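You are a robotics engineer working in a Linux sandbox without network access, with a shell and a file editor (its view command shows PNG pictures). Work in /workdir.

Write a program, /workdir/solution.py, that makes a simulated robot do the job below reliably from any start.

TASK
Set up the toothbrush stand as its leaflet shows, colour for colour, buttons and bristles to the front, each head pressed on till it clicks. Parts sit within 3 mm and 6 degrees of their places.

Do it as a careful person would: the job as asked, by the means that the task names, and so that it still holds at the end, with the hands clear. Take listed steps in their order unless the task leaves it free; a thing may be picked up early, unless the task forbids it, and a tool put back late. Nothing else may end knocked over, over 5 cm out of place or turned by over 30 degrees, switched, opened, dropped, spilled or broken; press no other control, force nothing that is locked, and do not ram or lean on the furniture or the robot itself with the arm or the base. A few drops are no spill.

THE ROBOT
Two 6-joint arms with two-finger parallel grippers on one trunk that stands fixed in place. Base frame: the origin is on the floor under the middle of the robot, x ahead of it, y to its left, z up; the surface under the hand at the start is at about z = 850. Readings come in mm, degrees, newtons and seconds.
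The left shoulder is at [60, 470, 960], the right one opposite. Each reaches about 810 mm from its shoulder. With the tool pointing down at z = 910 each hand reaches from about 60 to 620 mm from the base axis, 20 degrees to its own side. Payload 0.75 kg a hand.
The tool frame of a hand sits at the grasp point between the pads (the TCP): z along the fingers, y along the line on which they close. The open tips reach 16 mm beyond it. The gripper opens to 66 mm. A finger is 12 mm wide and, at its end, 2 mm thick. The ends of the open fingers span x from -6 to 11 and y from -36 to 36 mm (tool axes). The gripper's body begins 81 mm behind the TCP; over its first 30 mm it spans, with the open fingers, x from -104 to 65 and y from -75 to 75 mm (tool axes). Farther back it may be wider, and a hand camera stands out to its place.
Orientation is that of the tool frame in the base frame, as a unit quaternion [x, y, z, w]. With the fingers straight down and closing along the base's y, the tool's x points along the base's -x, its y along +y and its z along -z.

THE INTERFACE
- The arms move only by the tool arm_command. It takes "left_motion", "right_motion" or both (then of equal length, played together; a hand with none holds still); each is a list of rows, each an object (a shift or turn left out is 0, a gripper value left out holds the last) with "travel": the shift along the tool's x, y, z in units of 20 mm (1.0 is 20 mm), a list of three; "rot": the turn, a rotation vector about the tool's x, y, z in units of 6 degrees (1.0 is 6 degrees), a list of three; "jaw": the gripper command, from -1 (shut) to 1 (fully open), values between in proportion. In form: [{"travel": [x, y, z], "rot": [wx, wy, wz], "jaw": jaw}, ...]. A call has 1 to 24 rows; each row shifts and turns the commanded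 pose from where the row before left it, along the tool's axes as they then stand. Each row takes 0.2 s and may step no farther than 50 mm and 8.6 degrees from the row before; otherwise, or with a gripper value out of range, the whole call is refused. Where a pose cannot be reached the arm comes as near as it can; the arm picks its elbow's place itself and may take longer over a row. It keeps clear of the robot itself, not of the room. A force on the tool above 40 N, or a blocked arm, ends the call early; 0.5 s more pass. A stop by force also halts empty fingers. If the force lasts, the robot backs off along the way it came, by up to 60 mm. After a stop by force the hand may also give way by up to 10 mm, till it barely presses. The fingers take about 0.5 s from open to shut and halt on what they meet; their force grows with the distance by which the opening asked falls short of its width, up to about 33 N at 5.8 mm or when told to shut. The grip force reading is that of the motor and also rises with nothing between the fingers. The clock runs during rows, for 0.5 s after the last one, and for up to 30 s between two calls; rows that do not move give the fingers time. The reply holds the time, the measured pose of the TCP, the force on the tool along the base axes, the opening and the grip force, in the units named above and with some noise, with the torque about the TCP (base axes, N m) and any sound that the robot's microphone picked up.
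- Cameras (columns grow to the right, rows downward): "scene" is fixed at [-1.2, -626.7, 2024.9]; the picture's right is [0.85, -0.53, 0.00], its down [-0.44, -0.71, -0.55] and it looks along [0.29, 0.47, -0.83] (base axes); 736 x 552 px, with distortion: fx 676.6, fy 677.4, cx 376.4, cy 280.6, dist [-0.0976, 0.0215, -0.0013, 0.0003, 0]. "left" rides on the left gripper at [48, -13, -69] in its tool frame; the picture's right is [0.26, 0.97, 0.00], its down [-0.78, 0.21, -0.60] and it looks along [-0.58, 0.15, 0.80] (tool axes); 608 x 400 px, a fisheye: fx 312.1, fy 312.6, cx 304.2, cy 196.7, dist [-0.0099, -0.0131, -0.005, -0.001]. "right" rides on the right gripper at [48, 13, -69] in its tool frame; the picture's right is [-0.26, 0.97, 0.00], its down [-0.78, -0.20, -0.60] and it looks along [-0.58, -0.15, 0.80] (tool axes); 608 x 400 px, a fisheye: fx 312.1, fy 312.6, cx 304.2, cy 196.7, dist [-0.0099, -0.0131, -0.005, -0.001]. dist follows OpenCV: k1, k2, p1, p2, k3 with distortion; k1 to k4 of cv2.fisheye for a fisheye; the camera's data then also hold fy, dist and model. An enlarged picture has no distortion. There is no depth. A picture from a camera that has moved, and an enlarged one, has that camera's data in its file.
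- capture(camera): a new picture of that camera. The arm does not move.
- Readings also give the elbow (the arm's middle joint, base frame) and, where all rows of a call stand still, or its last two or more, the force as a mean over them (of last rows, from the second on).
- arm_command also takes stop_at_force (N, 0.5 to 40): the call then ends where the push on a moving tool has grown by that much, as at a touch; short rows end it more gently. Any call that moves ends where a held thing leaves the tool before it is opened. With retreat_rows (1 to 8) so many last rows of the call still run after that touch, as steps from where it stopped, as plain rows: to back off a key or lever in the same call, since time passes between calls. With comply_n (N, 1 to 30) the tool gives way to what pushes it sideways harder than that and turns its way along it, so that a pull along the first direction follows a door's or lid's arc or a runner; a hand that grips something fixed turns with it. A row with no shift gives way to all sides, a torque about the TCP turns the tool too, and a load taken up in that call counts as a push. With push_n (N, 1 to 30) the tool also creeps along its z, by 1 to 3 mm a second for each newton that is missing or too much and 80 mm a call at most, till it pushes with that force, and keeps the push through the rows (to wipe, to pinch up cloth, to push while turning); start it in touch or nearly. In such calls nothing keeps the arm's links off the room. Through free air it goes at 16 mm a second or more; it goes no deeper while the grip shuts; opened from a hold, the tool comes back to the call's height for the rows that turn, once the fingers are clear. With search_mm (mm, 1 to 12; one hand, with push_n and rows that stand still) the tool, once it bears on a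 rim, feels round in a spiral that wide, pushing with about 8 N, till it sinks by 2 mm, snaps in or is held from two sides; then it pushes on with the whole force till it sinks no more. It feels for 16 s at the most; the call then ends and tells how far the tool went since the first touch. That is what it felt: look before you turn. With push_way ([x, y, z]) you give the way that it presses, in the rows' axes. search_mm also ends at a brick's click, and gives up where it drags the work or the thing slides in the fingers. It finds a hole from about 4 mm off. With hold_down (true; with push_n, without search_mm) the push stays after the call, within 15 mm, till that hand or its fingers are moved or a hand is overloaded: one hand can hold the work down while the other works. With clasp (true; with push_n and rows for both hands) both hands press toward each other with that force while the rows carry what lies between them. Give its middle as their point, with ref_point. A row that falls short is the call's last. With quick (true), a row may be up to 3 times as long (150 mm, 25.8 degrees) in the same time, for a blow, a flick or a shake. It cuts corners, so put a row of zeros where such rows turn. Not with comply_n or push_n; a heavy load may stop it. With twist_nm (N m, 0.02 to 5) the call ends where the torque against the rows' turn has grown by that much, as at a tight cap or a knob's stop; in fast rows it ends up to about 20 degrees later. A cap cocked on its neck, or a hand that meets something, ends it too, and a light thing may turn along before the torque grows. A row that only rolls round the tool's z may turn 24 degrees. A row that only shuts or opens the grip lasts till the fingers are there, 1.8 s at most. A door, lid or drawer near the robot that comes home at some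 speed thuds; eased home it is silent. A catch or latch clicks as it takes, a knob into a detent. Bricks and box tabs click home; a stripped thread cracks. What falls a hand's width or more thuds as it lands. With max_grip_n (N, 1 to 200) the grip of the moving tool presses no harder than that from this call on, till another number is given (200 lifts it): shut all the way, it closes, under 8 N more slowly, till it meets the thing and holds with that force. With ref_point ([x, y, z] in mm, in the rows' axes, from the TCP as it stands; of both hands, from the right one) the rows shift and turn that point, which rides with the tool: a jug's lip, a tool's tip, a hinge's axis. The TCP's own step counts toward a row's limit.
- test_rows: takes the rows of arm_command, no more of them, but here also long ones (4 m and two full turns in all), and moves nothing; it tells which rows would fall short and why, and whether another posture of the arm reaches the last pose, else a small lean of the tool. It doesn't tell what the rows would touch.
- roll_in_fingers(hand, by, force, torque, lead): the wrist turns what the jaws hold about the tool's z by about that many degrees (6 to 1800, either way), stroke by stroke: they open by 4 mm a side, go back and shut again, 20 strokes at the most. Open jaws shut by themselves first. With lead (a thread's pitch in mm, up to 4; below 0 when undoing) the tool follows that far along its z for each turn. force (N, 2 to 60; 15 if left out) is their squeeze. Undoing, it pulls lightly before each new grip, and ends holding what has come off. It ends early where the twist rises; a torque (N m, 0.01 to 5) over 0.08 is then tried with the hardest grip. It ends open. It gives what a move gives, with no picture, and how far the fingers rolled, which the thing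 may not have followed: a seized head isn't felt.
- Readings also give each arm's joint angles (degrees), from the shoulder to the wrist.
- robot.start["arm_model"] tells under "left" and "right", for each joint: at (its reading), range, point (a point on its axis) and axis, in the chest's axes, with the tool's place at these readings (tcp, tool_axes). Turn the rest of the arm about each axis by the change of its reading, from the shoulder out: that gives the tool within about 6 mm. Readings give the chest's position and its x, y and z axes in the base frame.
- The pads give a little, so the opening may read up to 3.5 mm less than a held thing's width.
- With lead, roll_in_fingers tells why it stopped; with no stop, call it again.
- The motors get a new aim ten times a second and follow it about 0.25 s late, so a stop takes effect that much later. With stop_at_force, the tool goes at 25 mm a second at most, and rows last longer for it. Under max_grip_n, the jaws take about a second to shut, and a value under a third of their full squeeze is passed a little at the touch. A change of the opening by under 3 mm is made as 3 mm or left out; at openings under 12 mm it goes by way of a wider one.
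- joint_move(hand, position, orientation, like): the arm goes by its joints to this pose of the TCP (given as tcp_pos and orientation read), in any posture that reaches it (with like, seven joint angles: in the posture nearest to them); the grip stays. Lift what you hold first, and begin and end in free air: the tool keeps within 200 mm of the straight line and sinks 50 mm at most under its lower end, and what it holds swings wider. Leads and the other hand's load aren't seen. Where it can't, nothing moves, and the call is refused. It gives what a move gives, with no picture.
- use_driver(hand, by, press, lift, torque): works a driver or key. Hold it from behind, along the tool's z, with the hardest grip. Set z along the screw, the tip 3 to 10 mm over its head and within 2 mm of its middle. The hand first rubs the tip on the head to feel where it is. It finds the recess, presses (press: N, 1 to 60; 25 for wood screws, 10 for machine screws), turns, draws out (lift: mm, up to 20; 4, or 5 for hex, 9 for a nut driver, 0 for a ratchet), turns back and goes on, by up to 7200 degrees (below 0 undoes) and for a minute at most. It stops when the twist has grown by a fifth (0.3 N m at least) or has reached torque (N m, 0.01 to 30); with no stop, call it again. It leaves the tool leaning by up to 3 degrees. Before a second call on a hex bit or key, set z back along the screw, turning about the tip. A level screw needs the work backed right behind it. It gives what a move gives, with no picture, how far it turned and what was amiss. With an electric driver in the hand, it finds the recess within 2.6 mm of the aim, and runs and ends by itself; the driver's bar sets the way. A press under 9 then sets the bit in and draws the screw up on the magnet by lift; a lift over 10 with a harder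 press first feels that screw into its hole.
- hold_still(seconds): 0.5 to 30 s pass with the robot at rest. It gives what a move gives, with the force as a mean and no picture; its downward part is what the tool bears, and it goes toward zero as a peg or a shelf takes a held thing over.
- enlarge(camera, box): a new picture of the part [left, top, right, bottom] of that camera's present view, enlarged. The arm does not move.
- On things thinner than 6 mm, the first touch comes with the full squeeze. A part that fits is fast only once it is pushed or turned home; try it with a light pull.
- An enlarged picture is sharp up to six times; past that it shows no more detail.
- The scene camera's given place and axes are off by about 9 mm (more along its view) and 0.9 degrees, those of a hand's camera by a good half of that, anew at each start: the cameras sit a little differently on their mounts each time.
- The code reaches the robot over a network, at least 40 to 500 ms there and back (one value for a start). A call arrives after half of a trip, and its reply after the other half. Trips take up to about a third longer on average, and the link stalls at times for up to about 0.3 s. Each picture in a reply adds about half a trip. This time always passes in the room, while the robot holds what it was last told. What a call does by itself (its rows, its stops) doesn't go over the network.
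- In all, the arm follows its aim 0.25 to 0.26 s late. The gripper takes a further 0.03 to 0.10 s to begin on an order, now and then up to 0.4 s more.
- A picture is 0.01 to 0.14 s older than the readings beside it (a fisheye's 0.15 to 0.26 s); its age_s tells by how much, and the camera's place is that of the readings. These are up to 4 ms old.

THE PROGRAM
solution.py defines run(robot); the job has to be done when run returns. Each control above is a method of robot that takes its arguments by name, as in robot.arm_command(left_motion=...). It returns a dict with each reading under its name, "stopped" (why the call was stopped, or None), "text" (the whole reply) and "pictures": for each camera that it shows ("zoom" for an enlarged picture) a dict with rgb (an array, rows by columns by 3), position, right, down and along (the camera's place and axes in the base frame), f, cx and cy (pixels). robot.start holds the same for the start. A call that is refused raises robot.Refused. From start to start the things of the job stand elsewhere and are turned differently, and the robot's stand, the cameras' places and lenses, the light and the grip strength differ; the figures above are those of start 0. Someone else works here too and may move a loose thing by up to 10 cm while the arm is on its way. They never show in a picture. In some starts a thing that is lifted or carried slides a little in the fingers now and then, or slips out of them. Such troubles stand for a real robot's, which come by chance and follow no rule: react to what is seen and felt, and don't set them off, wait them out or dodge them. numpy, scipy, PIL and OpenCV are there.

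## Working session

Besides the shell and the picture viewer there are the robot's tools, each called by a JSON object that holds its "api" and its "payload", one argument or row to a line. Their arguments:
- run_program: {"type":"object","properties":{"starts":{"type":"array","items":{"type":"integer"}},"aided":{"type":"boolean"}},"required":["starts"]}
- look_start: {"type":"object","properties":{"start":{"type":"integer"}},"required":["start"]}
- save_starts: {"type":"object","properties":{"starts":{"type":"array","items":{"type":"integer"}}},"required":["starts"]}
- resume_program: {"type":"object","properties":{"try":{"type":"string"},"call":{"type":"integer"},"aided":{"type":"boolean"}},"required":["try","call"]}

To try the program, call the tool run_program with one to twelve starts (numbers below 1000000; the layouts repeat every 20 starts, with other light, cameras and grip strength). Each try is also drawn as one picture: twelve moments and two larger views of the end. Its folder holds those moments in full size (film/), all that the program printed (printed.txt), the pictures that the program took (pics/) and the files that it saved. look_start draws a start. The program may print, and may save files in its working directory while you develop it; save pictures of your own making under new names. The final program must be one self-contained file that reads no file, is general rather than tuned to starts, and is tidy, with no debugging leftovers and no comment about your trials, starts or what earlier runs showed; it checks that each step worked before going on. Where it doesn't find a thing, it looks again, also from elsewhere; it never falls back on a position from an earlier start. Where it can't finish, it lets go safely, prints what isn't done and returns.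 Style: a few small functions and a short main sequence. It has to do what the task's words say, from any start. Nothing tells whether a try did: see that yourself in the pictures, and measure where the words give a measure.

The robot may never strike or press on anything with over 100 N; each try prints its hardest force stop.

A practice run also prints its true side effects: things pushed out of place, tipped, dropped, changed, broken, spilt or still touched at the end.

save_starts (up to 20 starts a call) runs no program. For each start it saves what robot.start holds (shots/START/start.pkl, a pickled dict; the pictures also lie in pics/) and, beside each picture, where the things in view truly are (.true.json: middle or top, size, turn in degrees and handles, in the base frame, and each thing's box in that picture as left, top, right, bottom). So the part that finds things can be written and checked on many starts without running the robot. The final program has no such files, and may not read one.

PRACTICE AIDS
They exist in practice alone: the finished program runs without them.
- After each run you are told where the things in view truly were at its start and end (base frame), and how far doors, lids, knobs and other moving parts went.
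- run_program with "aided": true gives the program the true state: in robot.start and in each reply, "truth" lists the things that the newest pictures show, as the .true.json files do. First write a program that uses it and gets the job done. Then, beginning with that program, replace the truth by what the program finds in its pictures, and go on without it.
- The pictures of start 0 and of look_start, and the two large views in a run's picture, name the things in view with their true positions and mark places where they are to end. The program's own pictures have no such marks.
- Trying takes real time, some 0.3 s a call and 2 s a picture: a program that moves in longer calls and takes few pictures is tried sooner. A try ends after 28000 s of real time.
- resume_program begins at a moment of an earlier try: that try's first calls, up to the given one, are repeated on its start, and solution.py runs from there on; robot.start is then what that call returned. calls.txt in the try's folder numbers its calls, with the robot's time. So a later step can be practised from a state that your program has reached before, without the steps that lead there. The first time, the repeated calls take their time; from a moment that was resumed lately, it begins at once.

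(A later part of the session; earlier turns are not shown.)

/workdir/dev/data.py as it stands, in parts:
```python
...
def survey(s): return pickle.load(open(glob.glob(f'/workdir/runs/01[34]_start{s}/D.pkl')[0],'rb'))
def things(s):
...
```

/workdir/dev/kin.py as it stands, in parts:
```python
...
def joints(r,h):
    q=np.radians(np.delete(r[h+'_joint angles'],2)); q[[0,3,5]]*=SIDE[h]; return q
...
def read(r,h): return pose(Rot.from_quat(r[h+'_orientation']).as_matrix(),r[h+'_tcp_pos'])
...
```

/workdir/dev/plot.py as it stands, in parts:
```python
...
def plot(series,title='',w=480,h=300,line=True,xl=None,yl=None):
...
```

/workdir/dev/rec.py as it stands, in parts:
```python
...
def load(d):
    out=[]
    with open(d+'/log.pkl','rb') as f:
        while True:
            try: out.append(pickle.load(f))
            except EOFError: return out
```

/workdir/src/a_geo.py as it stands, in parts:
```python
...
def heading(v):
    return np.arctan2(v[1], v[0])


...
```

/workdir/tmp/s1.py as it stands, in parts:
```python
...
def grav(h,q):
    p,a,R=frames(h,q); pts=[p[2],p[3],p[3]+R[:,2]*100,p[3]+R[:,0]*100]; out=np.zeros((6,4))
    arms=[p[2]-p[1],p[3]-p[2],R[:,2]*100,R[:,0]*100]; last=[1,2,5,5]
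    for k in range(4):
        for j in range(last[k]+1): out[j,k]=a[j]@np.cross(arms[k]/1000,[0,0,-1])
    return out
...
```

```bash
cd /workdir && cat dev/data.py dev/truth.py dev/shapefit.py dev/plot.py tmp/s1.py tmp/k1.py; cat solution.py; ls runs
```

```text
"survey data with calibrated cameras"
import sys,pickle,glob,json; sys.path[:0]=['/workdir/dev','/workdir/src']
from shapefit import *; from c_parts import *; from truth import layout; from mont import mont
SHAPES=dict(base=BASE,bar=BAR,head=HEAD,cover=COVER,cup=CUP,tube=TUBE,floss=FLOSS,**{k:handle_shape(k) for k in('white','black','pink')},**{k:Shape(sleeve(k,6.75,11,0,8.8)) for k in('blue','green','yellow')})
def survey(s): return pickle.load(open(glob.glob(f'/workdir/runs/01[34]_start{s}/D.pkl')[0],'rb'))
def things(s):
    L=layout(s); out=[]
    if s==0: L['blue']=[pose(p=(464,200,861))]
    if s==8: L['yellow']=[pose(p=(516,366,861))]
    for k,l in L.items():
        for T in l: out.append((k,T@shift(y=dict(head=1.7,white=.4,black=.4,pink=.4).get(k,0))))
    hs=sorted([T for k,T in out if k=='head'],key=lambda T:-T[1,3])
    if len(hs)==2: out.append(('head',pose(hs[1][:3,:3]@rz(25*DEG),2*hs[1][:3,3]-hs[0][:3,3])))
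    return out
def loadpic(f):
    d=json.load(open(f[:-4]+'.json')); d['rgb']=cv2.imread(f)[...,::-1].copy(); return Picture(d)
MOUNT=dict(left=pose(rot([-.544,-.4184,1.265]),[47.9,-12.8,-69.5]),right=pose(rot([-.4484,-.5828,1.759]),[47.8,12.5,-68.8]))
import json,glob,sys; sys.path[:0]=['/workdir/src']
from a_geo import *
KEY={'base':'base','bar':'bar','white':'white','black':'black','pink':'pink','blue':'blue','green':'green','yellow':'yellow','cover':'cover','sonic':'head','cup':'cup','tube':'tube','floss':'floss'}
def kind(n): return [v for k,v in KEY.items() if k in n.split()][0]
def layout(s):
    L={}
    for c in('scene','left','right'):
        for t in json.load(open(f'/workdir/shots/{s%20}/pics/000_{c}.true.json'))['things']:
            T=pose(rz(t['yaw']*DEG),[*t['centre'][:2],t['foot_top_z'][0]]); l=L.setdefault(kind(t['name']),[])
            if all(norm(T[:3,3]-U[:3,3])>3 for U in l): l.append(T)
    return L
if __name__=='__main__':
    for s in range(20):
        L=layout(s); print(s,[(k,len(L.get(k,[]))) for k in KEY.values() if len(L.get(k,[]))!=(3 if k in('cover','head') else 1)])
"""dev: refine shape parameters over many views"""
import sys; sys.path[:0]=['/workdir','/workdir/dev','/workdir/src']
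from d_see import *
np.set_printoptions(precision=2,suppress=True,linewidth=200)
def draw(pic,items,screens=(),k=2,im=None):
    if im is None: im=cv2.resize(pic.rgb[...,::-1],None,fx=k,fy=k,interpolation=cv2.INTER_CUBIC)
    for shape,T in items:
        o=Outline(shape,T,pic,screens,400)
        if len(o.points)==0: continue
        m,t=o.misses(1.5)
        for u,mm,tt in zip(o.pixels,m,t):
            cv2.circle(im,tuple(np.round(((u+.5)*k-.5)*16).astype(int)),12,(0,255,0) if abs(mm)<1.2 and tt>.3 else (255,0,255),-1,cv2.LINE_AA,4)
    return im
def crop(im,pic,shape,T,k=2,m=20,size=None):
    u=pic.project(apply(T,shape.points))*k; lo=np.maximum(u.min(0)-m,0).astype(int); hi=(u.max(0)+m).astype(int)
    c=im[lo[1]:hi[1],lo[0]:hi[0]]
    if size and c.size: s=size/max(c.shape[:2]); c=cv2.resize(c,None,fx=s,fy=s,interpolation=cv2.INTER_AREA if s<1 else cv2.INTER_CUBIC)
    return c
def fit(build,P,free,views,sigmas=(4,3,2,1.5,1,1,1),prior=2.,quiet=False):
    """views: dicts pic,T,cov,(screens),(kw),(group). updates P and view['T']"""
    P0=dict(P); parts=lambda S:list(S.solids)+[h for s in S.solids for h in s.holes]
    for v in views: v.setdefault('T0',v['T'].copy())
    for sigma in sigmas:
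        H=np.eye(len(free))/prior**2; g=np.array([P0[f]-P[f] for f in free])/prior**2; G={}; cache={}
        for n,v in enumerate(views):
            key=str(v.get('kw'))
            if key not in cache:
                S=build(P,**v.get('kw',{})); ds=[]
                for f in free:
                    S2=build({**P,f:P[f]+1e-3},**v.get('kw',{}))
                    ds.append((np.vstack([b.points[a.ends] for a,b in zip(parts(S),parts(S2))])-S.ends)/1e-3)
                cache[key]=S,np.array(ds)
            S,ds=cache[key]; v['S']=S; v['found']=0
            o=Outline(S,v['T'],v['pic'],v.get('screens',()),600)
            if len(o.points)<15: continue
            m,t=o.misses(sigma*v.get('px',1)); e=S.ends[o.edge]; s=(norm(o.points-e[:,0])/norm(e[:,1]-e[:,0]))[:,None]
            if 'mask' in v: t=t*v['mask'](o)
            B=np.einsum('fnj,nj->nf',ds[:,o.edge,0]*(1-s)+ds[:,o.edge,1]*s,o.rate[:,:3]); L=root(v['cov']); A=o.rate@L
            w=t/(1+(m/sigma/v.get('px',1))**2)**2*o.spacing/10/.5**2
            z=np.linalg.lstsq(L,offset(v['T0'],v['T']),rcond=None)[0]
            k=G.setdefault(v.get('group',n),[np.eye(6),0,-z,L,[]]); k[0]=k[0]+A.T@(w[:,None]*A); k[1]=k[1]+A.T@(w[:,None]*B); k[2]=k[2]+A.T@(w*m); k[4].append(v)
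            H+=B.T@(w[:,None]*B); g+=B.T@(w*m); v['found']=(t*(abs(m)<1)).mean()
        for A,C,ga,L,_ in G.values(): H-=C.T@np.linalg.solve(A,C); g-=C.T@np.linalg.solve(A,ga)
        d=np.linalg.solve(H,g)
        for f,x in zip(free,d): P[f]+=x
        for A,C,ga,L,vs in G.values():
            for v in vs: v['T']=nudged(v['T'],L@np.linalg.solve(A,ga-C@d))
    sd=np.sqrt(np.diag(np.linalg.inv(H)))
    if not quiet: print(' '.join(f'{f}={P[f]:.2f}'+(f'({s:.1f})' if s>.15 else '') for f,s in zip(free,sd)),'| found',np.array([v['found'] for v in views]))
def camcov(T,mm,deg):
    "covariance of the object's nudge from camera uncertainty"
    G=np.array([offset(T,inv(nudged(np.eye(4),e*1e-4))@T)/1e-4 for e in np.eye(6)]).T
    return G@np.diag([mm**2]*3+[(deg*DEG)**2]*3)@G.T
import numpy as np, cv2
COL=[(200,0,0),(0,150,0),(0,0,220),(180,0,180),(0,160,200),(150,150,0),(90,90,90),(0,90,255)]
def plot(series,title='',w=480,h=300,line=True,xl=None,yl=None):
    im=np.full((h,w,3),255,np.uint8)
    X=np.concatenate([np.asarray(s[0],float) for s in series]); Y=np.concatenate([np.asarray(s[1],float) for s in series])
    x0,x1=xl or (X.min(),X.max()+1e-9); y0,y1=yl or (Y.min(),Y.max()+1e-9)
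    f=lambda x,y:(int(45+(x-x0)/(x1-x0)*(w-55)),int(h-20-(y-y0)/(y1-y0)*(h-40)))
    for t in np.linspace(0,1,5):
        x=x0+t*(x1-x0); y=y0+t*(y1-y0)
        cv2.line(im,f(x,y0),f(x,y1),(225,225,225)); cv2.line(im,f(x0,y),f(x1,y),(225,225,225))
        cv2.putText(im,'%.3g'%x,(f(x,y0)[0]-15,h-5),0,.35,(0,0,0)); cv2.putText(im,'%.3g'%y,(2,f(x0,y)[1]+3),0,.35,(0,0,0))
    for k,s in enumerate(series):
        P=[f(x,y) for x,y in zip(s[0],s[1])]
        for i,p in enumerate(P):
            cv2.circle(im,p,2,COL[k%8],-1)
            if line and i: cv2.line(im,P[i-1],p,COL[k%8],1)
    cv2.putText(im,title,(50,13),0,.45,(0,0,0)); return im
import sys,pickle; sys.path[:0]=['/workdir/dev']
from data import *; import kin
def frames(h,q):
    A=kin.rz(q[0]); s=kin.shoulder(h); e=s+A@kin.ry(q[1]+kin.BEND)[:,2]*kin.UPPER
    B=A@kin.ry(q[1]+q[2]); w=e+B[:,2]*kin.FORE; C=B@kin.rz(q[3]); D=C@kin.ry(q[4]); R=D@kin.rz(q[5])
    return np.array([s,s,e,w,w,w]),np.array([[0,0,1],A[:,1],A[:,1],B[:,2],C[:,1],D[:,2]]),R
def tau(h,q,r):
    p,a,R=frames(h,q); t=kin.fk(h,q)[:3,3]; return np.cross(a,(t-p)/1000)@r[h+'_force']+a@r[h+'_wrist_torque']
def grav(h,q):
    p,a,R=frames(h,q); pts=[p[2],p[3],p[3]+R[:,2]*100,p[3]+R[:,0]*100]; out=np.zeros((6,4))
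    arms=[p[2]-p[1],p[3]-p[2],R[:,2]*100,R[:,0]*100]; last=[1,2,5,5]
    for k in range(4):
        for j in range(last[k]+1): out[j,k]=a[j]@np.cross(arms[k]/1000,[0,0,-1])
    return out
if __name__=='__main__':
  for s in(10,19,4):
    D=pickle.load(open(f'runs/009_start{s}/D.pkl','rb'))
    for h in('left','right'):
        E=[];T=[];G=[]
        for a,q,r,p in D:
            if a==h: m=kin.joints(r,h); E.append(q-m); T.append(tau(h,m,r)); G.append(grav(h,m))
        E,T,G=map(np.array,(E,T,G)); o=[]
        for j in range(6):
            A=np.c_[T[:,j],G[:,j]]; x=np.linalg.lstsq(A,E[:,j],rcond=1e-6)[0]; o.append(f'{j}: K={-1/x[0]:.0f} g={x[1:]/DEG} res={np.std(E[:,j]-A@x)/DEG:.2f}/{np.std(E[:,j])/DEG:.2f}')
        print(s,h,*o,sep='\n   ') if s!=19 else 0
import sys,pickle; sys.path[:0]=['/workdir/dev','/workdir/src']
from shapefit import *
import kin
from scipy.optimize import least_squares
V=pickle.load(open('tmp/views.pkl','rb'))
def frames(h,q):
    A=kin.rz(q[0]); s=kin.shoulder(h); e=s+A@kin.ry(q[1]+kin.BEND)[:,2]*kin.UPPER
    B=A@kin.ry(q[1]+q[2]); w=e+B[:,2]*kin.FORE; C=B@kin.rz(q[3]); D=C@kin.ry(q[4]); R=D@kin.rz(q[5])
    return np.array([s,s,e,w,w,w]),np.array([[0,0,1],A[:,1],A[:,1],B[:,2],C[:,1],D[:,2]]),R
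def torq(h,q):
    p,a,R=frames(h,q); g=np.array([0,0,-1.])
    pts=[(p[1]+p[2])/2,(p[2]+p[3])/2,p[3]+R@[0,0,80]]; m=[.8,.7,.9]; first=[1,2,5]
    return np.array([sum(mm*9.81e-3*a[j]@np.cross(x-p[j],g) for x,mm,f in zip(pts,m,first) if j<=f) for j in range(6)])
for (s,h),v in V.items():
    M=[]
    for d in v:
        q=kin.joints(d['r'],h); M.append(inv(kin.fk(h,q))@d['place'])
    M0=nudged(M[0],np.mean([offset(M[0],m) for m in M],0))
    for d in v:
        q=kin.joints(d['r'],h); d['qr']=kin.ik(h,d['place']@inv(M0),q[4]<0); d['tau']=torq(h,q); d['M']=M0
    print(s,h,M0[:3,3],(np.array([d['qr']-kin.joints(d['r'],h) for d in v])/DEG).std(0))
def run(extra,show=False):
  for (s,h),v in V.items():
    v=[d for d in v if d['f']>.5]
    def res(x,raw=False):
        o=[];E=[]
        for d in v:
            q=d['qr']+x[:6]*DEG
            if 'flex' in extra: q=q+x[15:21]*DEG*d['tau']
            if 'lash' in extra: q=q+x[21:27]*DEG*np.tanh(d['tau']/.03)
            if 'scale' in extra: q=q+x[27:33]*DEG*d['qr']
            C=nudged(kin.fk(h,q)@d['M'],x[6:12]*[1,1,1,DEG,DEG,DEG]); B=nudged(d['B'],np.r_[x[12:14],0,0,0,x[14]*DEG])
            e=offset(d['Tb'],inv(C)@B); E.append(e/[1,1,1,DEG,DEG,DEG])
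            W=np.linalg.inv(np.linalg.inv(d['I']+np.eye(6)*1e-6)+np.diag([.3**2]*3+[(.1*DEG)**2]*3))
            o.append(np.linalg.cholesky(W).T@e)
        if raw: return np.array(E)
        return np.r_[np.hstack(o),x/np.r_[[3]*6,[5]*3,[.7]*3,.5,.5,.4,[2]*6,[1]*6,[1]*6]]
    f=least_squares(res,np.zeros(33),loss='soft_l1'); x=f.x; E=res(x,True)
    print(s,h,'cost %.0f'%f.cost,'dq',x[:6],'mount',x[6:12],'B',x[12:15],'\n     ',*[f'{n} {x[a:a+6]}' for n,a in(('flex',15),('lash',21),('scale',27)) if n in extra],'sd',E.std(0))
if __name__=='__main__':
    for e in ((),('flex','lash')): print(e); run(e)
import sys,pickle; sys.path[:0]=['/workdir/dev']
import numpy as np, kin
def run(robot):
    D=[]; h='right'; c=robot.start['pictures']['scene']; C=kin.campose(c)
    def go(h,T):
        return robot.joint_move(hand=h,position=list(T[:3,3]),orientation=list(kin.Rot.from_matrix(T[:3,:3]).as_quat()))
    def shot(tag,size,at):
        r=robot.hold_still(seconds=.5); T=kin.read(r,h); P=kin.apply(kin.inv(C)@T,at); u=kin.project(c,P); s=size/2*c['f']/P[2]
        p=robot.enlarge(camera='scene',box=[int(u[0]-s*4/3),int(u[1]-s),int(u[0]+s*4/3),int(u[1]+s)])['pictures']['zoom']; D.append((tag,T,r[h+'_gripper_width'],p,kin.joints(r,h)))
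    go('left',kin.tool([250,480,1200],0,0))
    p=np.array([400,-130,1090.]); v=p-C[:3,3]; v/=np.linalg.norm(v); print(C[:3,3],v)
    z=np.cross(v,[0,0,1]); z/=np.linalg.norm(z)
    if z[0]<0: z=-z
    w=np.cross(z,v)
    if w[2]>0: w=-w
    z=np.cos(.7)*z+np.sin(.7)*w
    for tag,a in(('y',0),('x',90),('-x',-90),('d',45)):
        y=v if np.cross(v,z)[2]<0 else -v
        T=kin.pose(np.array([np.cross(y,z),y,z]).T@kin.rz(np.radians(a)),p)
        try: go(h,T)
        except robot.Refused as e: print(tag,e); continue
        for jaw in((1,-1) if tag!='y' else (1,)):
            robot.arm_command(right_motion=[{'jaw':jaw},{},{},{}]); shot(tag,260,[-15,0,-85])
            if tag!='d': shot(tag+'z',110,[0,0,-30])
    pickle.dump(D,open('D.pkl','wb'))
002_start1
003_start0
004_start1
004_start10
004_start11
004_start1234
004_start14
004_start15
004_start2
004_start20
004_start3
004_start41
004_start5
004_start7
005_start11
005_start15
006_start15
007_start10
008_start10
008_start31
009_start10
009_start19
009_start4
010_start4
011_start4
012_start4
013_start0
013_start1
013_start2
013_start3
013_start4
013_start5
013_start6
013_start7
013_start8
013_start9
014_start10
014_start11
014_start12
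014_start13
014_start14
014_start15
014_start16
014_start17
014_start18
014_start19
015_start15
```

View /workdir/start0/pics/000_scene.png

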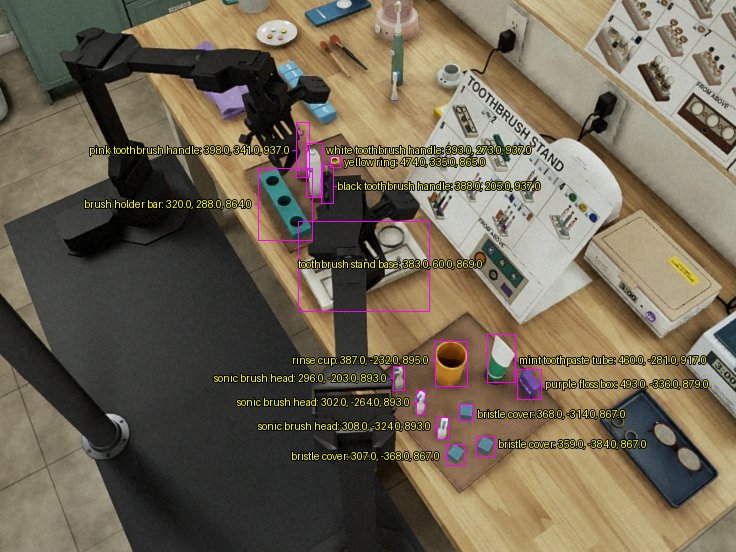

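```bash
cd /workdir && cat runs/008_start10/solution.py 2>/dev/null | head -40; ls runs/008_start10; cat > tmp/s2.py <<'E'
import sys,pickle; sys.path[:0]=['/workdir/dev','/workdir']
import numpy as np, kin, cv2
from plot import plot
ims=[]
for s in(10,31):
    D=pickle.load(open(f'runs/008_start{s}/D.pkl','rb'))
    Q=np.degrees([d[0] for d in D]); M=np.degrees([kin.joints(d[1],'right') for d in D])
    for j in range(6):
        n=np.arange(len(Q)); ims.append(plot([(n,Q[:,j]-Q[0,j]),(n,Q[:,j]-M[:,j])],f's{s} j{j} cmd(blue) lag(green)',520,240))
cv2.imwrite('tmp/m1.png',np.vstack([np.hstack(ims[i:i+3]) for i in range(0,12,3)]))
E
python3 tmp/s2.py
```

```text
import sys,time,pickle; sys.path.insert(0,'/workdir/dev')
from kin import *; from rec import Rec
def run(robot):
    robot=Rec(robot); D=[]; t0=time.time()
    h='right'
    for B in [tool([400,-20,1060],53,50),tool([500,30,1120],49,62),tool([400,-280,1010],29,0)]:
        r=robot.joint_move(hand=h,position=list(B[:3,3]),orientation=list(Rot.from_matrix(B[:3,:3]).as_quat()))
        q0=ik(h,B); cmd=B; D.append((q0,r))
        amp=np.radians([1,1,1,1.5,1.5,1.5])
        for s in list(np.arange(0,1.01,.125))+list(np.arange(1,-1.01,-.1))+list(np.arange(-1,1.01,.1)):
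            q=q0+amp*s; N=fk(h,q)
            r=robot.arm_command(right_motion=rows(cmd,N)); cmd=N; D.append((q,r))
    pickle.dump([(q,{k:v for k,v in r.items() if k.startswith('right_') or k=='clock'}) for q,r in D],open('D.pkl','wb'))
    print(time.time()-t0)
D.pkl
calls.txt
film
film.png
log.pkl
pics
printed.txt
solution.py
```

View /workdir/tmp/m1.png

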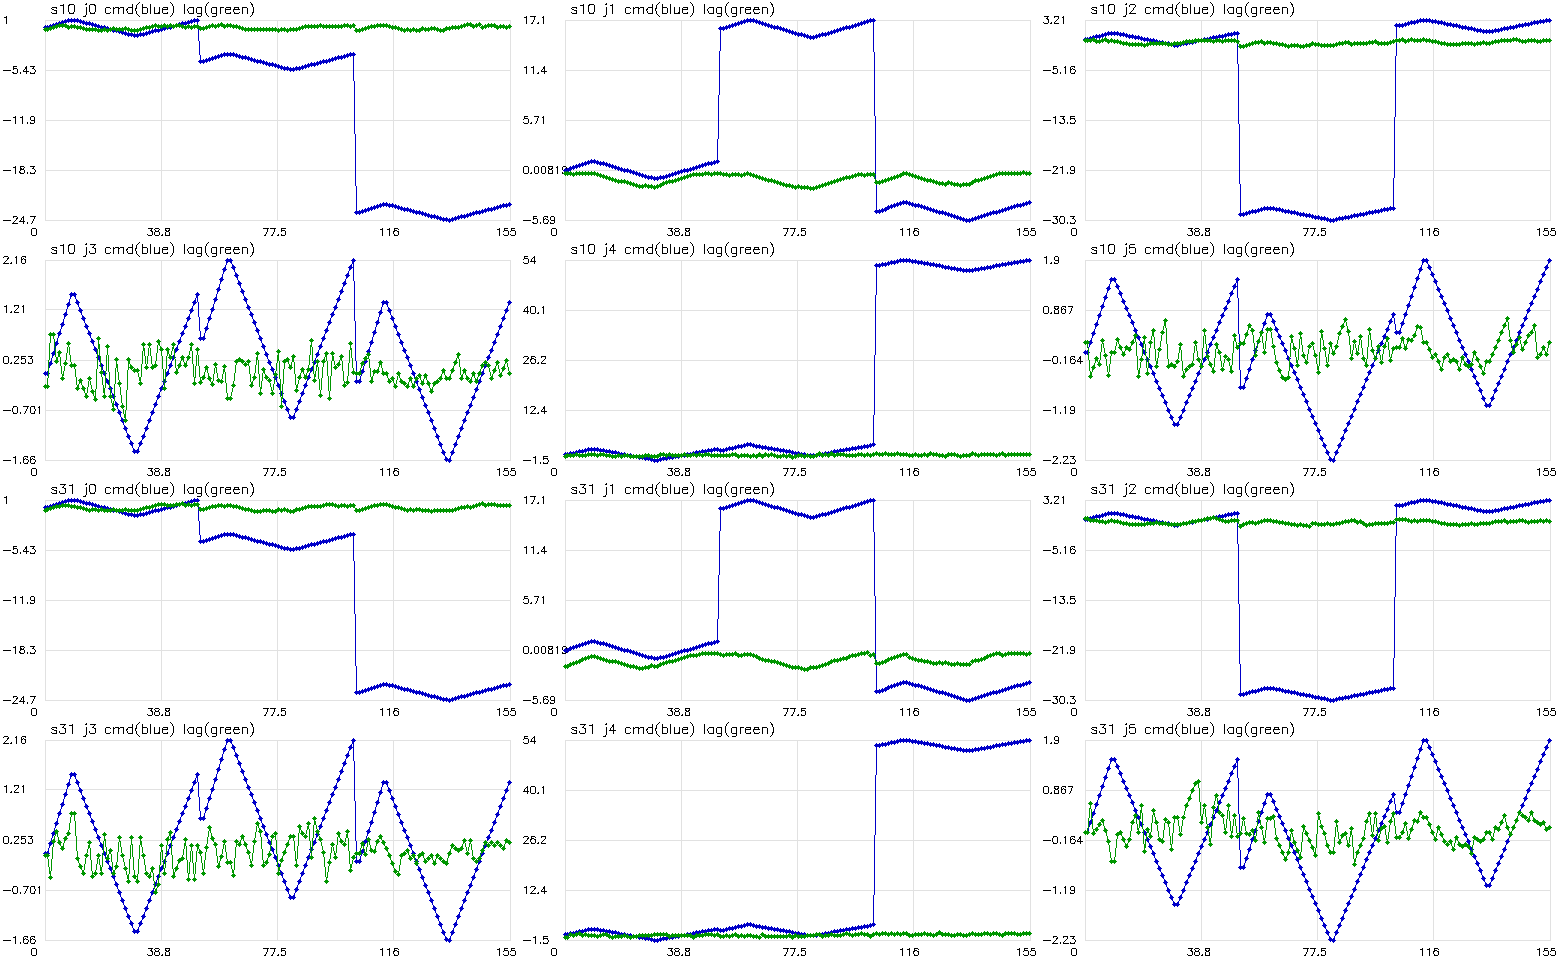

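```bash
cd /workdir && cat > tmp/s2.py <<'E'
import sys,pickle; sys.path[:0]=['/workdir/dev','/workdir']
import numpy as np, kin, cv2
from plot import plot
ims=[]
D=pickle.load(open(f'runs/008_start10/D.pkl','rb'))
Q=np.degrees([d[0] for d in D]); M=np.degrees([kin.ik('right',kin.read(d[1],'right')) for d in D]); M2=np.degrees([kin.joints(d[1],'right') for d in D])
print((M-M2).std(0),(M-M2).mean(0))
for j in (0,1,2,4):
    for k in range(3):
        n=slice(52*k,52*k+52); ims.append(plot([(Q[n,j]-Q[52*k,j],M[n,j]-Q[52*k,j])],f'j{j} meas vs cmd',480,240))
cv2.imwrite('tmp/m1.png',np.vstack([np.hstack(ims[i:i+3]) for i in range(0,12,3)]))
E
python3 tmp/s2.py
```

```text
[0.03862081 0.04057063 0.06046209 0.11872321 0.0826695  0.11756704] [-0.00160829 -0.01539037  0.02022835  0.00326984 -0.04000081  0.04815771]
```

View /workdir/tmp/m1.png

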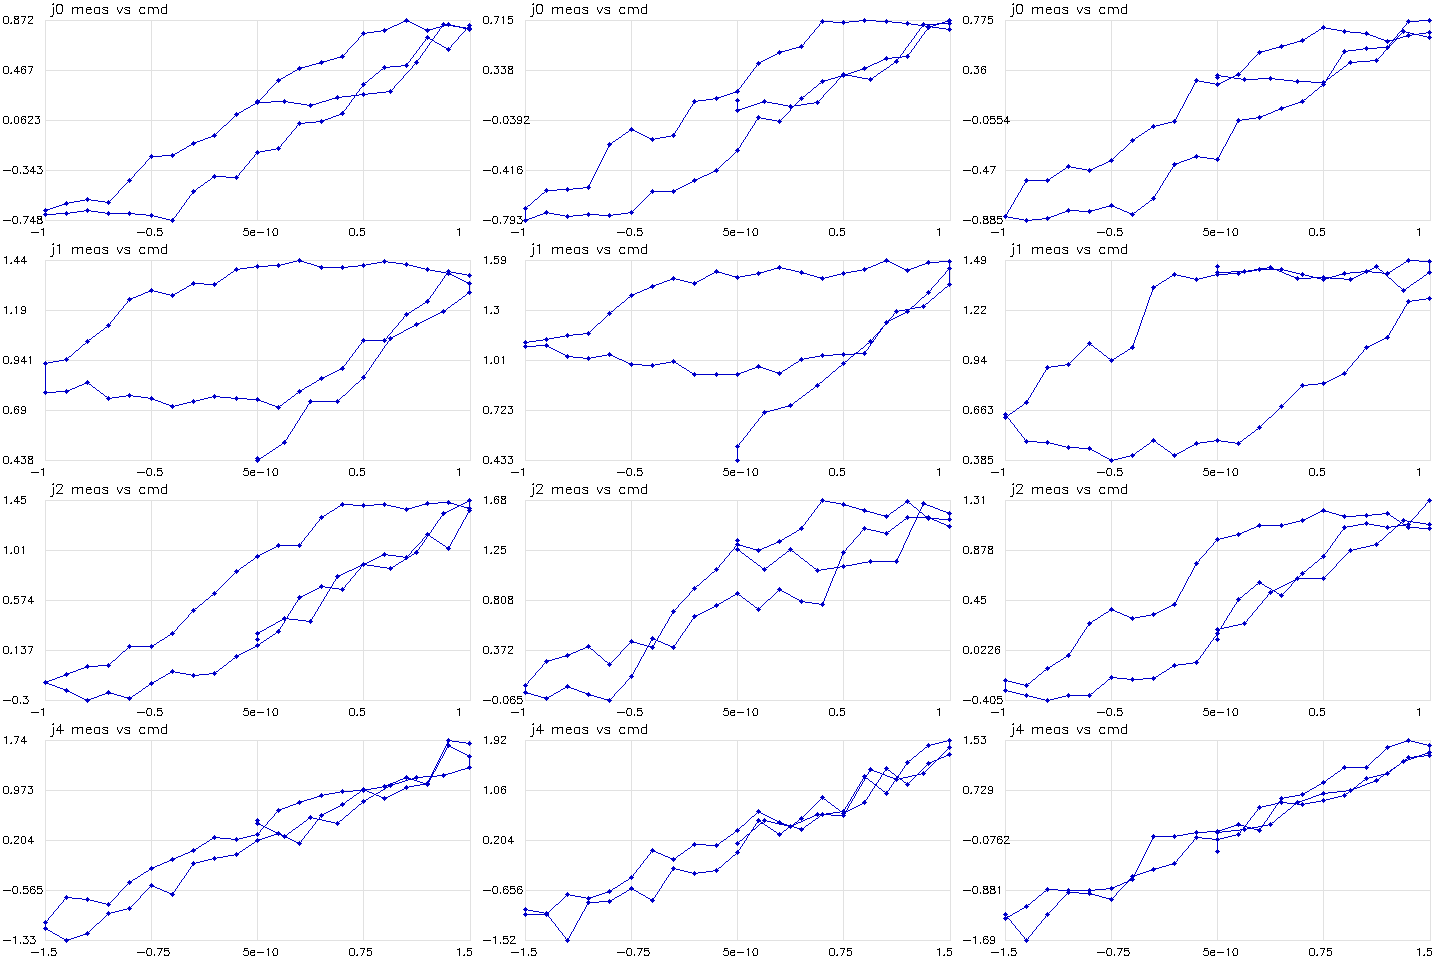

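```bash
cd /workdir && cat > tmp/s3.py <<'E'
import sys,pickle,glob; sys.path[:0]=['/workdir/dev','/workdir/tmp']
from s1 import *
for files in ([f'runs/009_start{s}/D.pkl'] for s in(10,19,4)):
  for h in('left','right'):
    E=[];G=[];S=[];prev=None
    for f in files:
        for a,q,r,p in pickle.load(open(f,'rb')):
            if a==h:
                m=kin.joints(r,h)
                if prev is not None: E.append(q-m); G.append(grav(h,m)); S.append(np.sign(m-prev)*(abs(m-prev)>.04))
                prev=m
    E,G,S=map(np.array,(E,G,S)); o=[]
    for j in range(6):
        g=G[:,j]@[1.9,1.4,1.,-.15]
        ok=S[:,j]!=0
        A=np.c_[g,S[:,j]][ok]; x=np.linalg.lstsq(A,E[ok,j]/DEG,rcond=1e-6)[0]; o.append(f'{x[0]:6.2f} {x[1]:5.2f} r{np.std(E[ok,j]/DEG-A@x):.2f}')
    print(files[0][9:16],h[0],' | '.join(o))
E
python3 tmp/s3.py; cat runs/009_start10/solution.py | head -40
```

```text
start10 l   0.00  0.31 r0.19 |  -1.37  0.40 r0.13 |  -1.12  0.36 r0.17 |  -5.98  0.11 r0.21 |  -2.69  0.04 r0.17 |   1.48  0.38 r0.22
start10 r   0.00  0.29 r0.11 |  -1.80  0.54 r0.19 |  -0.55  0.36 r0.18 |  -7.11  0.10 r0.20 |  -7.68  0.02 r0.16 | -12.92  0.41 r0.18
start19 l   0.00  0.22 r0.17 |  -1.34  0.37 r0.19 |  -1.09  0.36 r0.26 |  -5.65  0.08 r0.14 |  -7.45  0.05 r0.23 |  13.98  0.31 r0.21
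start19 r   0.00  0.31 r0.13 |  -1.29  0.59 r0.22 |  -1.57  0.54 r0.30 |  -6.09  0.11 r0.18 |  -2.40  0.09 r0.20 |  17.22  0.35 r0.20
start4/ l   0.00  0.28 r0.14 |  -1.42  0.52 r0.15 |  -1.40  0.45 r0.19 |  -4.46  0.10 r0.16 |  -3.23  0.02 r0.17 |   6.57  0.42 r0.21
start4/ r   0.00  0.35 r0.13 |  -1.38  0.47 r0.15 |  -1.40  0.37 r0.20 |  -7.90  0.14 r0.21 |  -2.91  0.02 r0.22 |  14.36  0.42 r0.25
import sys,time,pickle; sys.path.insert(0,'/workdir/dev')
from kin import *; from rec import Rec
def run(robot):
    robot=Rec(robot); s=robot.start; D=[]
    T={t['name']:t for t in s['truth']}; base=np.array(T['toothbrush stand base']['centre'])
    mount={h:inv(read(s,h))@campose(s['pictures'][h]) for h in SIDE}
    cmd={}
    def jm(h,B):
        r=robot.joint_move(hand=h,position=list(B[:3,3]),orientation=list(Rot.from_matrix(B[:3,:3]).as_quat())); cmd[h]=ik(h,B); return r
    def go(h,q):
        n=int(np.ceil(max(np.abs(np.degrees(q-cmd[h])).sum()/8,1))); R=[]
        for k in range(n):
            R+=rows(fk(h,cmd[h]+(q-cmd[h])*k/n),fk(h,cmd[h]+(q-cmd[h])*(k+1)/n),step=48,turn=8.4)
        for i in range(0,len(R),24): r=robot.arm_command(**{h+'_motion':R[i:i+24]})
        cmd[h]=q; return r
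    park={h:tool([330,-400*SIDE[h],1150],15*SIDE[h],30) for h in SIDE}
    for h in SIDE: jm(h,park[h])
    c=s['pictures']['scene']
    def zoom(cam,c,P,m=1.1):
        u=project(c,apply(inv(campose(c)),P)); lo,hi=u.min(0),u.max(0); mid=(lo+hi)/2; w=(hi-lo)/2*m
        H,W=c['rgb'].shape[:2]
        return robot.enlarge(camera=cam,box=[int(max(0,mid[0]-w[0])),int(max(0,mid[1]-w[1])),int(min(W,mid[0]+w[0])),int(min(H,mid[1]+w[1]))])['pictures']['zoom']
    Tb=pose(rz(np.radians(T['toothbrush stand base']['yaw'])),base)
    corners=apply(Tb,[[x,y,0] for x in(-120,120) for y in(-60,60)])
    D.append(('scene',None,None,zoom('scene',c,corners,1.2)))
    rng=np.random.default_rng(1)
    for h in SIDE:
        jm(h,tool([330,-130*SIDE[h],1110],50*SIDE[h],20))
        for jaw in (1,.4,-.3,-1):
            r=robot.arm_command(**{h+'_motion':[{'jaw':jaw}]*4})
            D.append((h+'_jaw',cmd[h],r,robot.capture(camera=h)['pictures'][h]))
            if jaw<1: D.append((h+'_jawzoom',cmd[h],r,robot.enlarge(camera=h,box=[184,80,424,320])['pictures']['zoom']))
        r=robot.arm_command(**{h+'_motion':[{'jaw':1}]*4})
        n=0
        while n<24:
            p=np.array([rng.uniform(230,base[0]+20),base[1]-SIDE[h]*rng.uniform(-20,300),rng.uniform(1070,1160)])
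            d=p-shoulder(h); az=np.degrees(np.arctan2(d[1],d[0]))
            B=tool(p,az+rng.uniform(-60,60),rng.uniform(0,60),rng.uniform(-120,120)); q=ik(h,B)
            if q is None or q[2]<np.radians(35) or np.any(q<LIM[:,0]+.15) or np.any(q>LIM[:,1]-.15) or q[4]<.4 or abs(q[3])>1.2: continue
            C=B@mount[h]; u=project(s['pictures'][h],apply(inv(C),corners))
```

```bash
cd /workdir && cat > tmp/t1.py <<'E'
import sys; sys.path[:0]=['/workdir/dev']
from data import *
for s in range(20):
    th=things(s); g=lambda k:[T for n,T in th if n==k]
    f=lambda T:f'({T[0,3]:.0f},{T[1,3]:.0f},{T[2,3]:.0f},{heading(T[:,0])/DEG:.0f})'
    hs=sorted(g('head'),key=lambda T:-T[1,3])
    gap=(g('black')[0][1,3]-52+hs[0][1,3]+25)/2
    print(s,'base',f(g('base')[0]),'gapc %.0f'%gap,'bar',f(g('bar')[0]),'blk',f(g('black')[0]),'h0',f(hs[0]),'cup',f(g('cup')[0]),'tube',f(g('tube')[0]),'fl',f(g('floss')[0]),'cov',[int(heading(T[:,0])/DEG) for T in g('cover')])
E
python3 tmp/t1.py; sed -n 1,60p runs/012_start4/solution.py
```

```text
0 base (383,60,850,175) gapc -13 bar (320,288,855,-94) blk (388,205,855,-124) h0 (298,-203,855,-104) cup (387,-232,855,12) tube (460,-281,855,-84) fl (493,-336,855,89) cov [140, 18, 116]
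1 base (393,-8,850,17) gapc -34 bar (316,264,855,-92) blk (387,184,855,-122) h0 (307,-225,855,-112) cup (460,-237,855,-92) tube (407,-395,855,133) fl (299,-427,855,-175) cov [-98, 114, 16]
2 base (453,38,850,-6) gapc 82 bar (411,382,855,-85) blk (491,310,855,-115) h0 (416,-118,855,-104) cup (532,-104,855,-30) tube (506,-205,855,-158) fl (520,-263,855,-102) cov [93, 105, -64]
3 base (438,-42,850,163) gapc -72 bar (360,235,855,-92) blk (432,155,855,-122) h0 (368,-272,855,-110) cup (515,-288,855,-49) tube (522,-365,855,-90) fl (446,-461,855,-76) cov [-90, 35, 140]
4 base (444,-1,850,111) gapc -27 bar (360,281,855,-89) blk (436,205,855,-119) h0 (375,-231,855,-107) cup (453,-223,855,-54) tube (568,-333,855,-144) fl (496,-360,855,26) cov [-26, -149, -172]
5 base (387,44,850,59) gapc 32 bar (317,349,855,-96) blk (382,263,855,-126) h0 (336,-172,855,-119) cup (507,-186,855,79) tube (473,-289,855,-99) fl (448,-397,855,-13) cov [-99, -40, -59]
6 base (446,58,850,-180) gapc -17 bar (369,292,855,-88) blk (446,217,855,-118) h0 (348,-224,855,-105) cup (502,-217,855,-85) tube (510,-302,855,-85) fl (483,-363,855,-49) cov [-105, 26, -17]
7 base (496,-10,850,-143) gapc -25 bar (416,268,855,-94) blk (484,185,855,-124) h0 (422,-208,855,-115) cup (584,-221,855,-137) tube (566,-314,855,-95) fl (472,-197,855,-164) cov [-75, 51, -41]
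8 base (456,-4,850,15) gapc 15 bar (367,306,855,-89) blk (443,229,855,-119) h0 (360,-171,855,-106) cup (535,-152,855,171) tube (519,-254,855,-86) fl (539,-315,855,4) cov [-69, -177, 119]
9 base (451,47,850,171) gapc 18 bar (357,309,855,-88) blk (434,234,855,-118) h0 (368,-172,855,-110) cup (522,-180,855,-90) tube (522,-265,855,-90) fl (376,-359,855,172) cov [-95, -154, 2]
10 base (523,18,850,92) gapc -18 bar (381,32,850,72) blk (442,202,855,-120) h0 (372,-211,855,-119) cup (523,-244,855,-99) tube (472,-332,855,-14) fl (417,-331,855,167) cov [179, 164, 71]
11 base (466,63,850,-93) gapc 72 bar (320,119,850,101) blk (394,308,855,-120) h0 (325,-137,855,-106) cup (432,-128,855,-19) tube (332,-330,855,-174) fl (454,-219,855,75) cov [135, 139, -116]
12 base (390,86,850,10) gapc 32 bar (314,315,855,92) blk (398,262,855,-117) h0 (318,-172,855,-110) cup (472,-180,855,-90) tube (506,-254,855,130) fl (436,-343,855,106) cov [21, -97, 28]
13 base (429,-38,850,-27) gapc -24 bar (364,283,855,-92) blk (434,202,855,-122) h0 (375,-223,855,-113) cup (550,-250,855,174) tube (527,-388,855,-38) fl (422,-340,855,-21) cov [-97, 134, -98]
14 base (437,-2,850,12) gapc 34 bar (361,347,855,-91) blk (433,267,855,-121) h0 (369,-172,855,-113) cup (522,-187,855,-93) tube (439,-369,855,71) fl (510,-330,855,-50) cov [19, 84, -3]
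15 base (422,-93,850,-59) gapc -117 bar (316,196,855,-93) blk (386,115,855,-123) h0 (318,-322,855,-110) cup (472,-330,855,-90) tube (397,-510,855,140) fl (488,-515,855,87) cov [41, 150, 85]
16 base (384,-4,850,16) gapc 24 bar (318,328,855,-82) blk (397,234,855,-116) h0 (317,-159,855,-113) cup (402,-148,855,80) tube (494,-229,855,-104) fl (407,-339,855,91) cov [-131, 60, -153]
17 base (425,-14,850,109) gapc -21 bar (361,277,855,-93) blk (431,195,855,-123) h0 (374,-210,855,-112) cup (507,-233,855,-42) tube (455,-397,855,-17) fl (528,-388,855,61) cov [-92, 45, 178]
18 base (377,19,850,162) gapc -33 bar (321,285,855,-89) blk (397,208,855,-119) h0 (292,-246,855,-102) cup (445,-233,855,-82) tube (457,-317,855,-82) fl (384,-318,855,-146) cov [-82, 98, -48]
19 base (443,54,850,81) gapc 31 bar (361,336,855,-89) blk (437,260,855,-119) h0 (368,-172,855,-110) cup (522,-180,855,-90) tube (438,-362,855,-7) fl (546,-352,855,25) cov [88, 81, 10]
import sys; sys.path[:0]=['/workdir/dev']
import numpy as np, kin
from rec import Rec
def run(robot):
    robot=Rec(robot); h='left'
    b=[t for t in robot.start['truth'] if 'base' in t['name']][0]
    B=kin.pose(kin.rz(np.radians(b['yaw'])),[*b['centre'][:2],850])
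    p=kin.apply(B,[75,-30,22]); az=np.degrees(np.arctan2(p[1]-470,p[0]-60))
    def go(T,jaw=-1,**kw):
        nonlocal C
        R=kin.rows(C,T,step=10); R[0]['jaw']=jaw
        r=robot.arm_command(left_motion=R,**kw); C=T
        print(np.round(r['left_tcp_pos']),r['left_force'],r['left_gripper_width'],r['stopped']); return r
    C=kin.tool(p+[0,0,200],az,15)
    robot.joint_move(hand=h,position=list(C[:3,3]),orientation=list(kin.Rot.from_matrix(C[:3,:3]).as_quat()))
    go(kin.tool(p+[0,0,80],az,15))
    go(kin.tool(p+[0,0,22],az,15)); robot.capture(camera='left')
    for d in ([-30,-8],[-60,-18],[-90,-30],[-120,-50],[-140,-70]): go(kin.tool(p+[*d,22],az,15))
    robot.capture(camera='left')
    go(kin.tool(p+[-125,-60,30],az,15));go(kin.tool(p+[-125,-60,200],az,15))
```

```bash
cd /workdir && cat > tmp/t2.py <<'E'
import sys; sys.path[:0]=['/workdir/dev']
from data import *
ims=[]
for s in(1,11,13):
    D=survey(s)
    for k in (1,7,8): ims.append(D[k][3]['rgb'][...,::-1])
    print([d[0] for d in D])
cv2.imwrite('tmp/m1.png',np.vstack([np.hstack(ims[i:i+3]) for i in range(0,9,3)]))
E
python3 tmp/t2.py
```

```text
['left', 'left', 'left', 'left', 'right', 'right', 'right', 'right', 'scene']
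['left', 'left', 'left', 'left', 'left', 'left', 'right', 'right', 'right', 'right', 'right', 'right', 'scene']
['left', 'left', 'left', 'left', 'left', 'left', 'right', 'right', 'right', 'right', 'right', 'right', 'scene']Traceback (most recent call last):
  File "/workdir/tmp/t2.py", line 8, in <module>
    cv2.imwrite('tmp/m1.png',np.vstack([np.hstack(ims[i:i+3]) for i in range(0,9,3)]))
                                        ~~~~~~~~~^^^^^^^^^^^^
    return _nx.concatenate(arrs, 1, dtype=dtype, casting=casting)
           ~~~~~~~~~~~~~~~^^^^^^^^^^^^^^^^^^^^^^^^^^^^^^^^^^^^^^^
ValueError: all the input array dimensions except for the concatenation axis must match exactly, but along dimension 0, the array at index 0 has size 400 and the array at index 2 has size 552
```

View /workdir/tmp/m1.png

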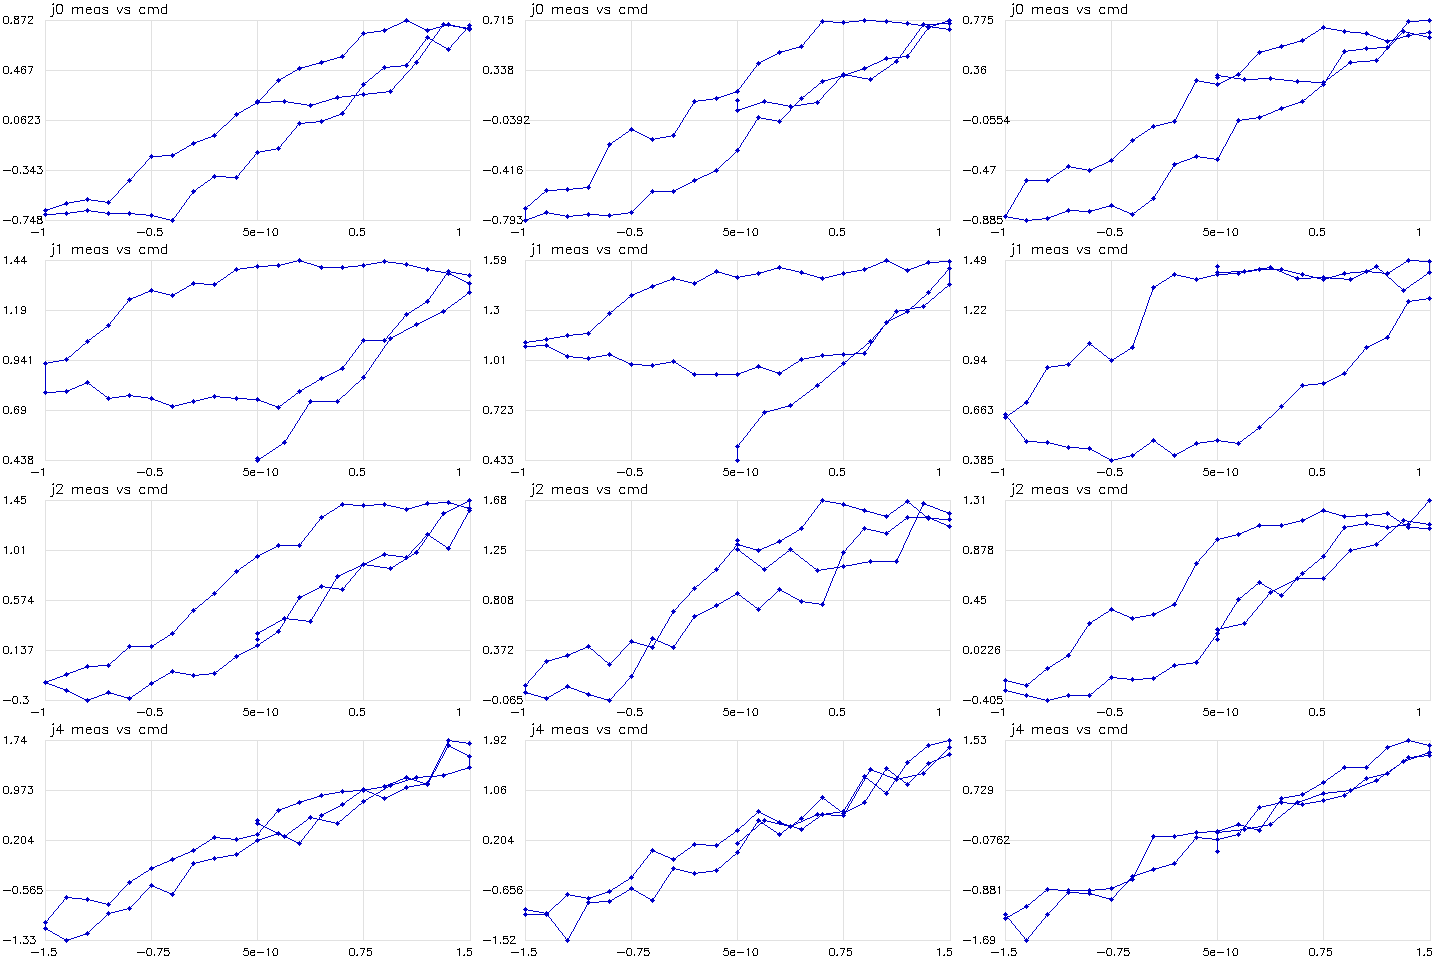

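```bash
cd /workdir && cat > tmp/t2.py <<'E'
import sys; sys.path[:0]=['/workdir/dev']
from data import *
ims=[]
for s,ks in((11,(1,2,3)),(11,(6,7,9)),(13,(0,7,10))):
    D=survey(s)
    for k in ks: ims.append(D[k][3]['rgb'][...,::-1])
cv2.imwrite('tmp/m1.png',np.vstack([np.hstack(ims[i:i+3]) for i in range(0,9,3)]))
E
python3 tmp/t2.py
```

```text
(no output)
```

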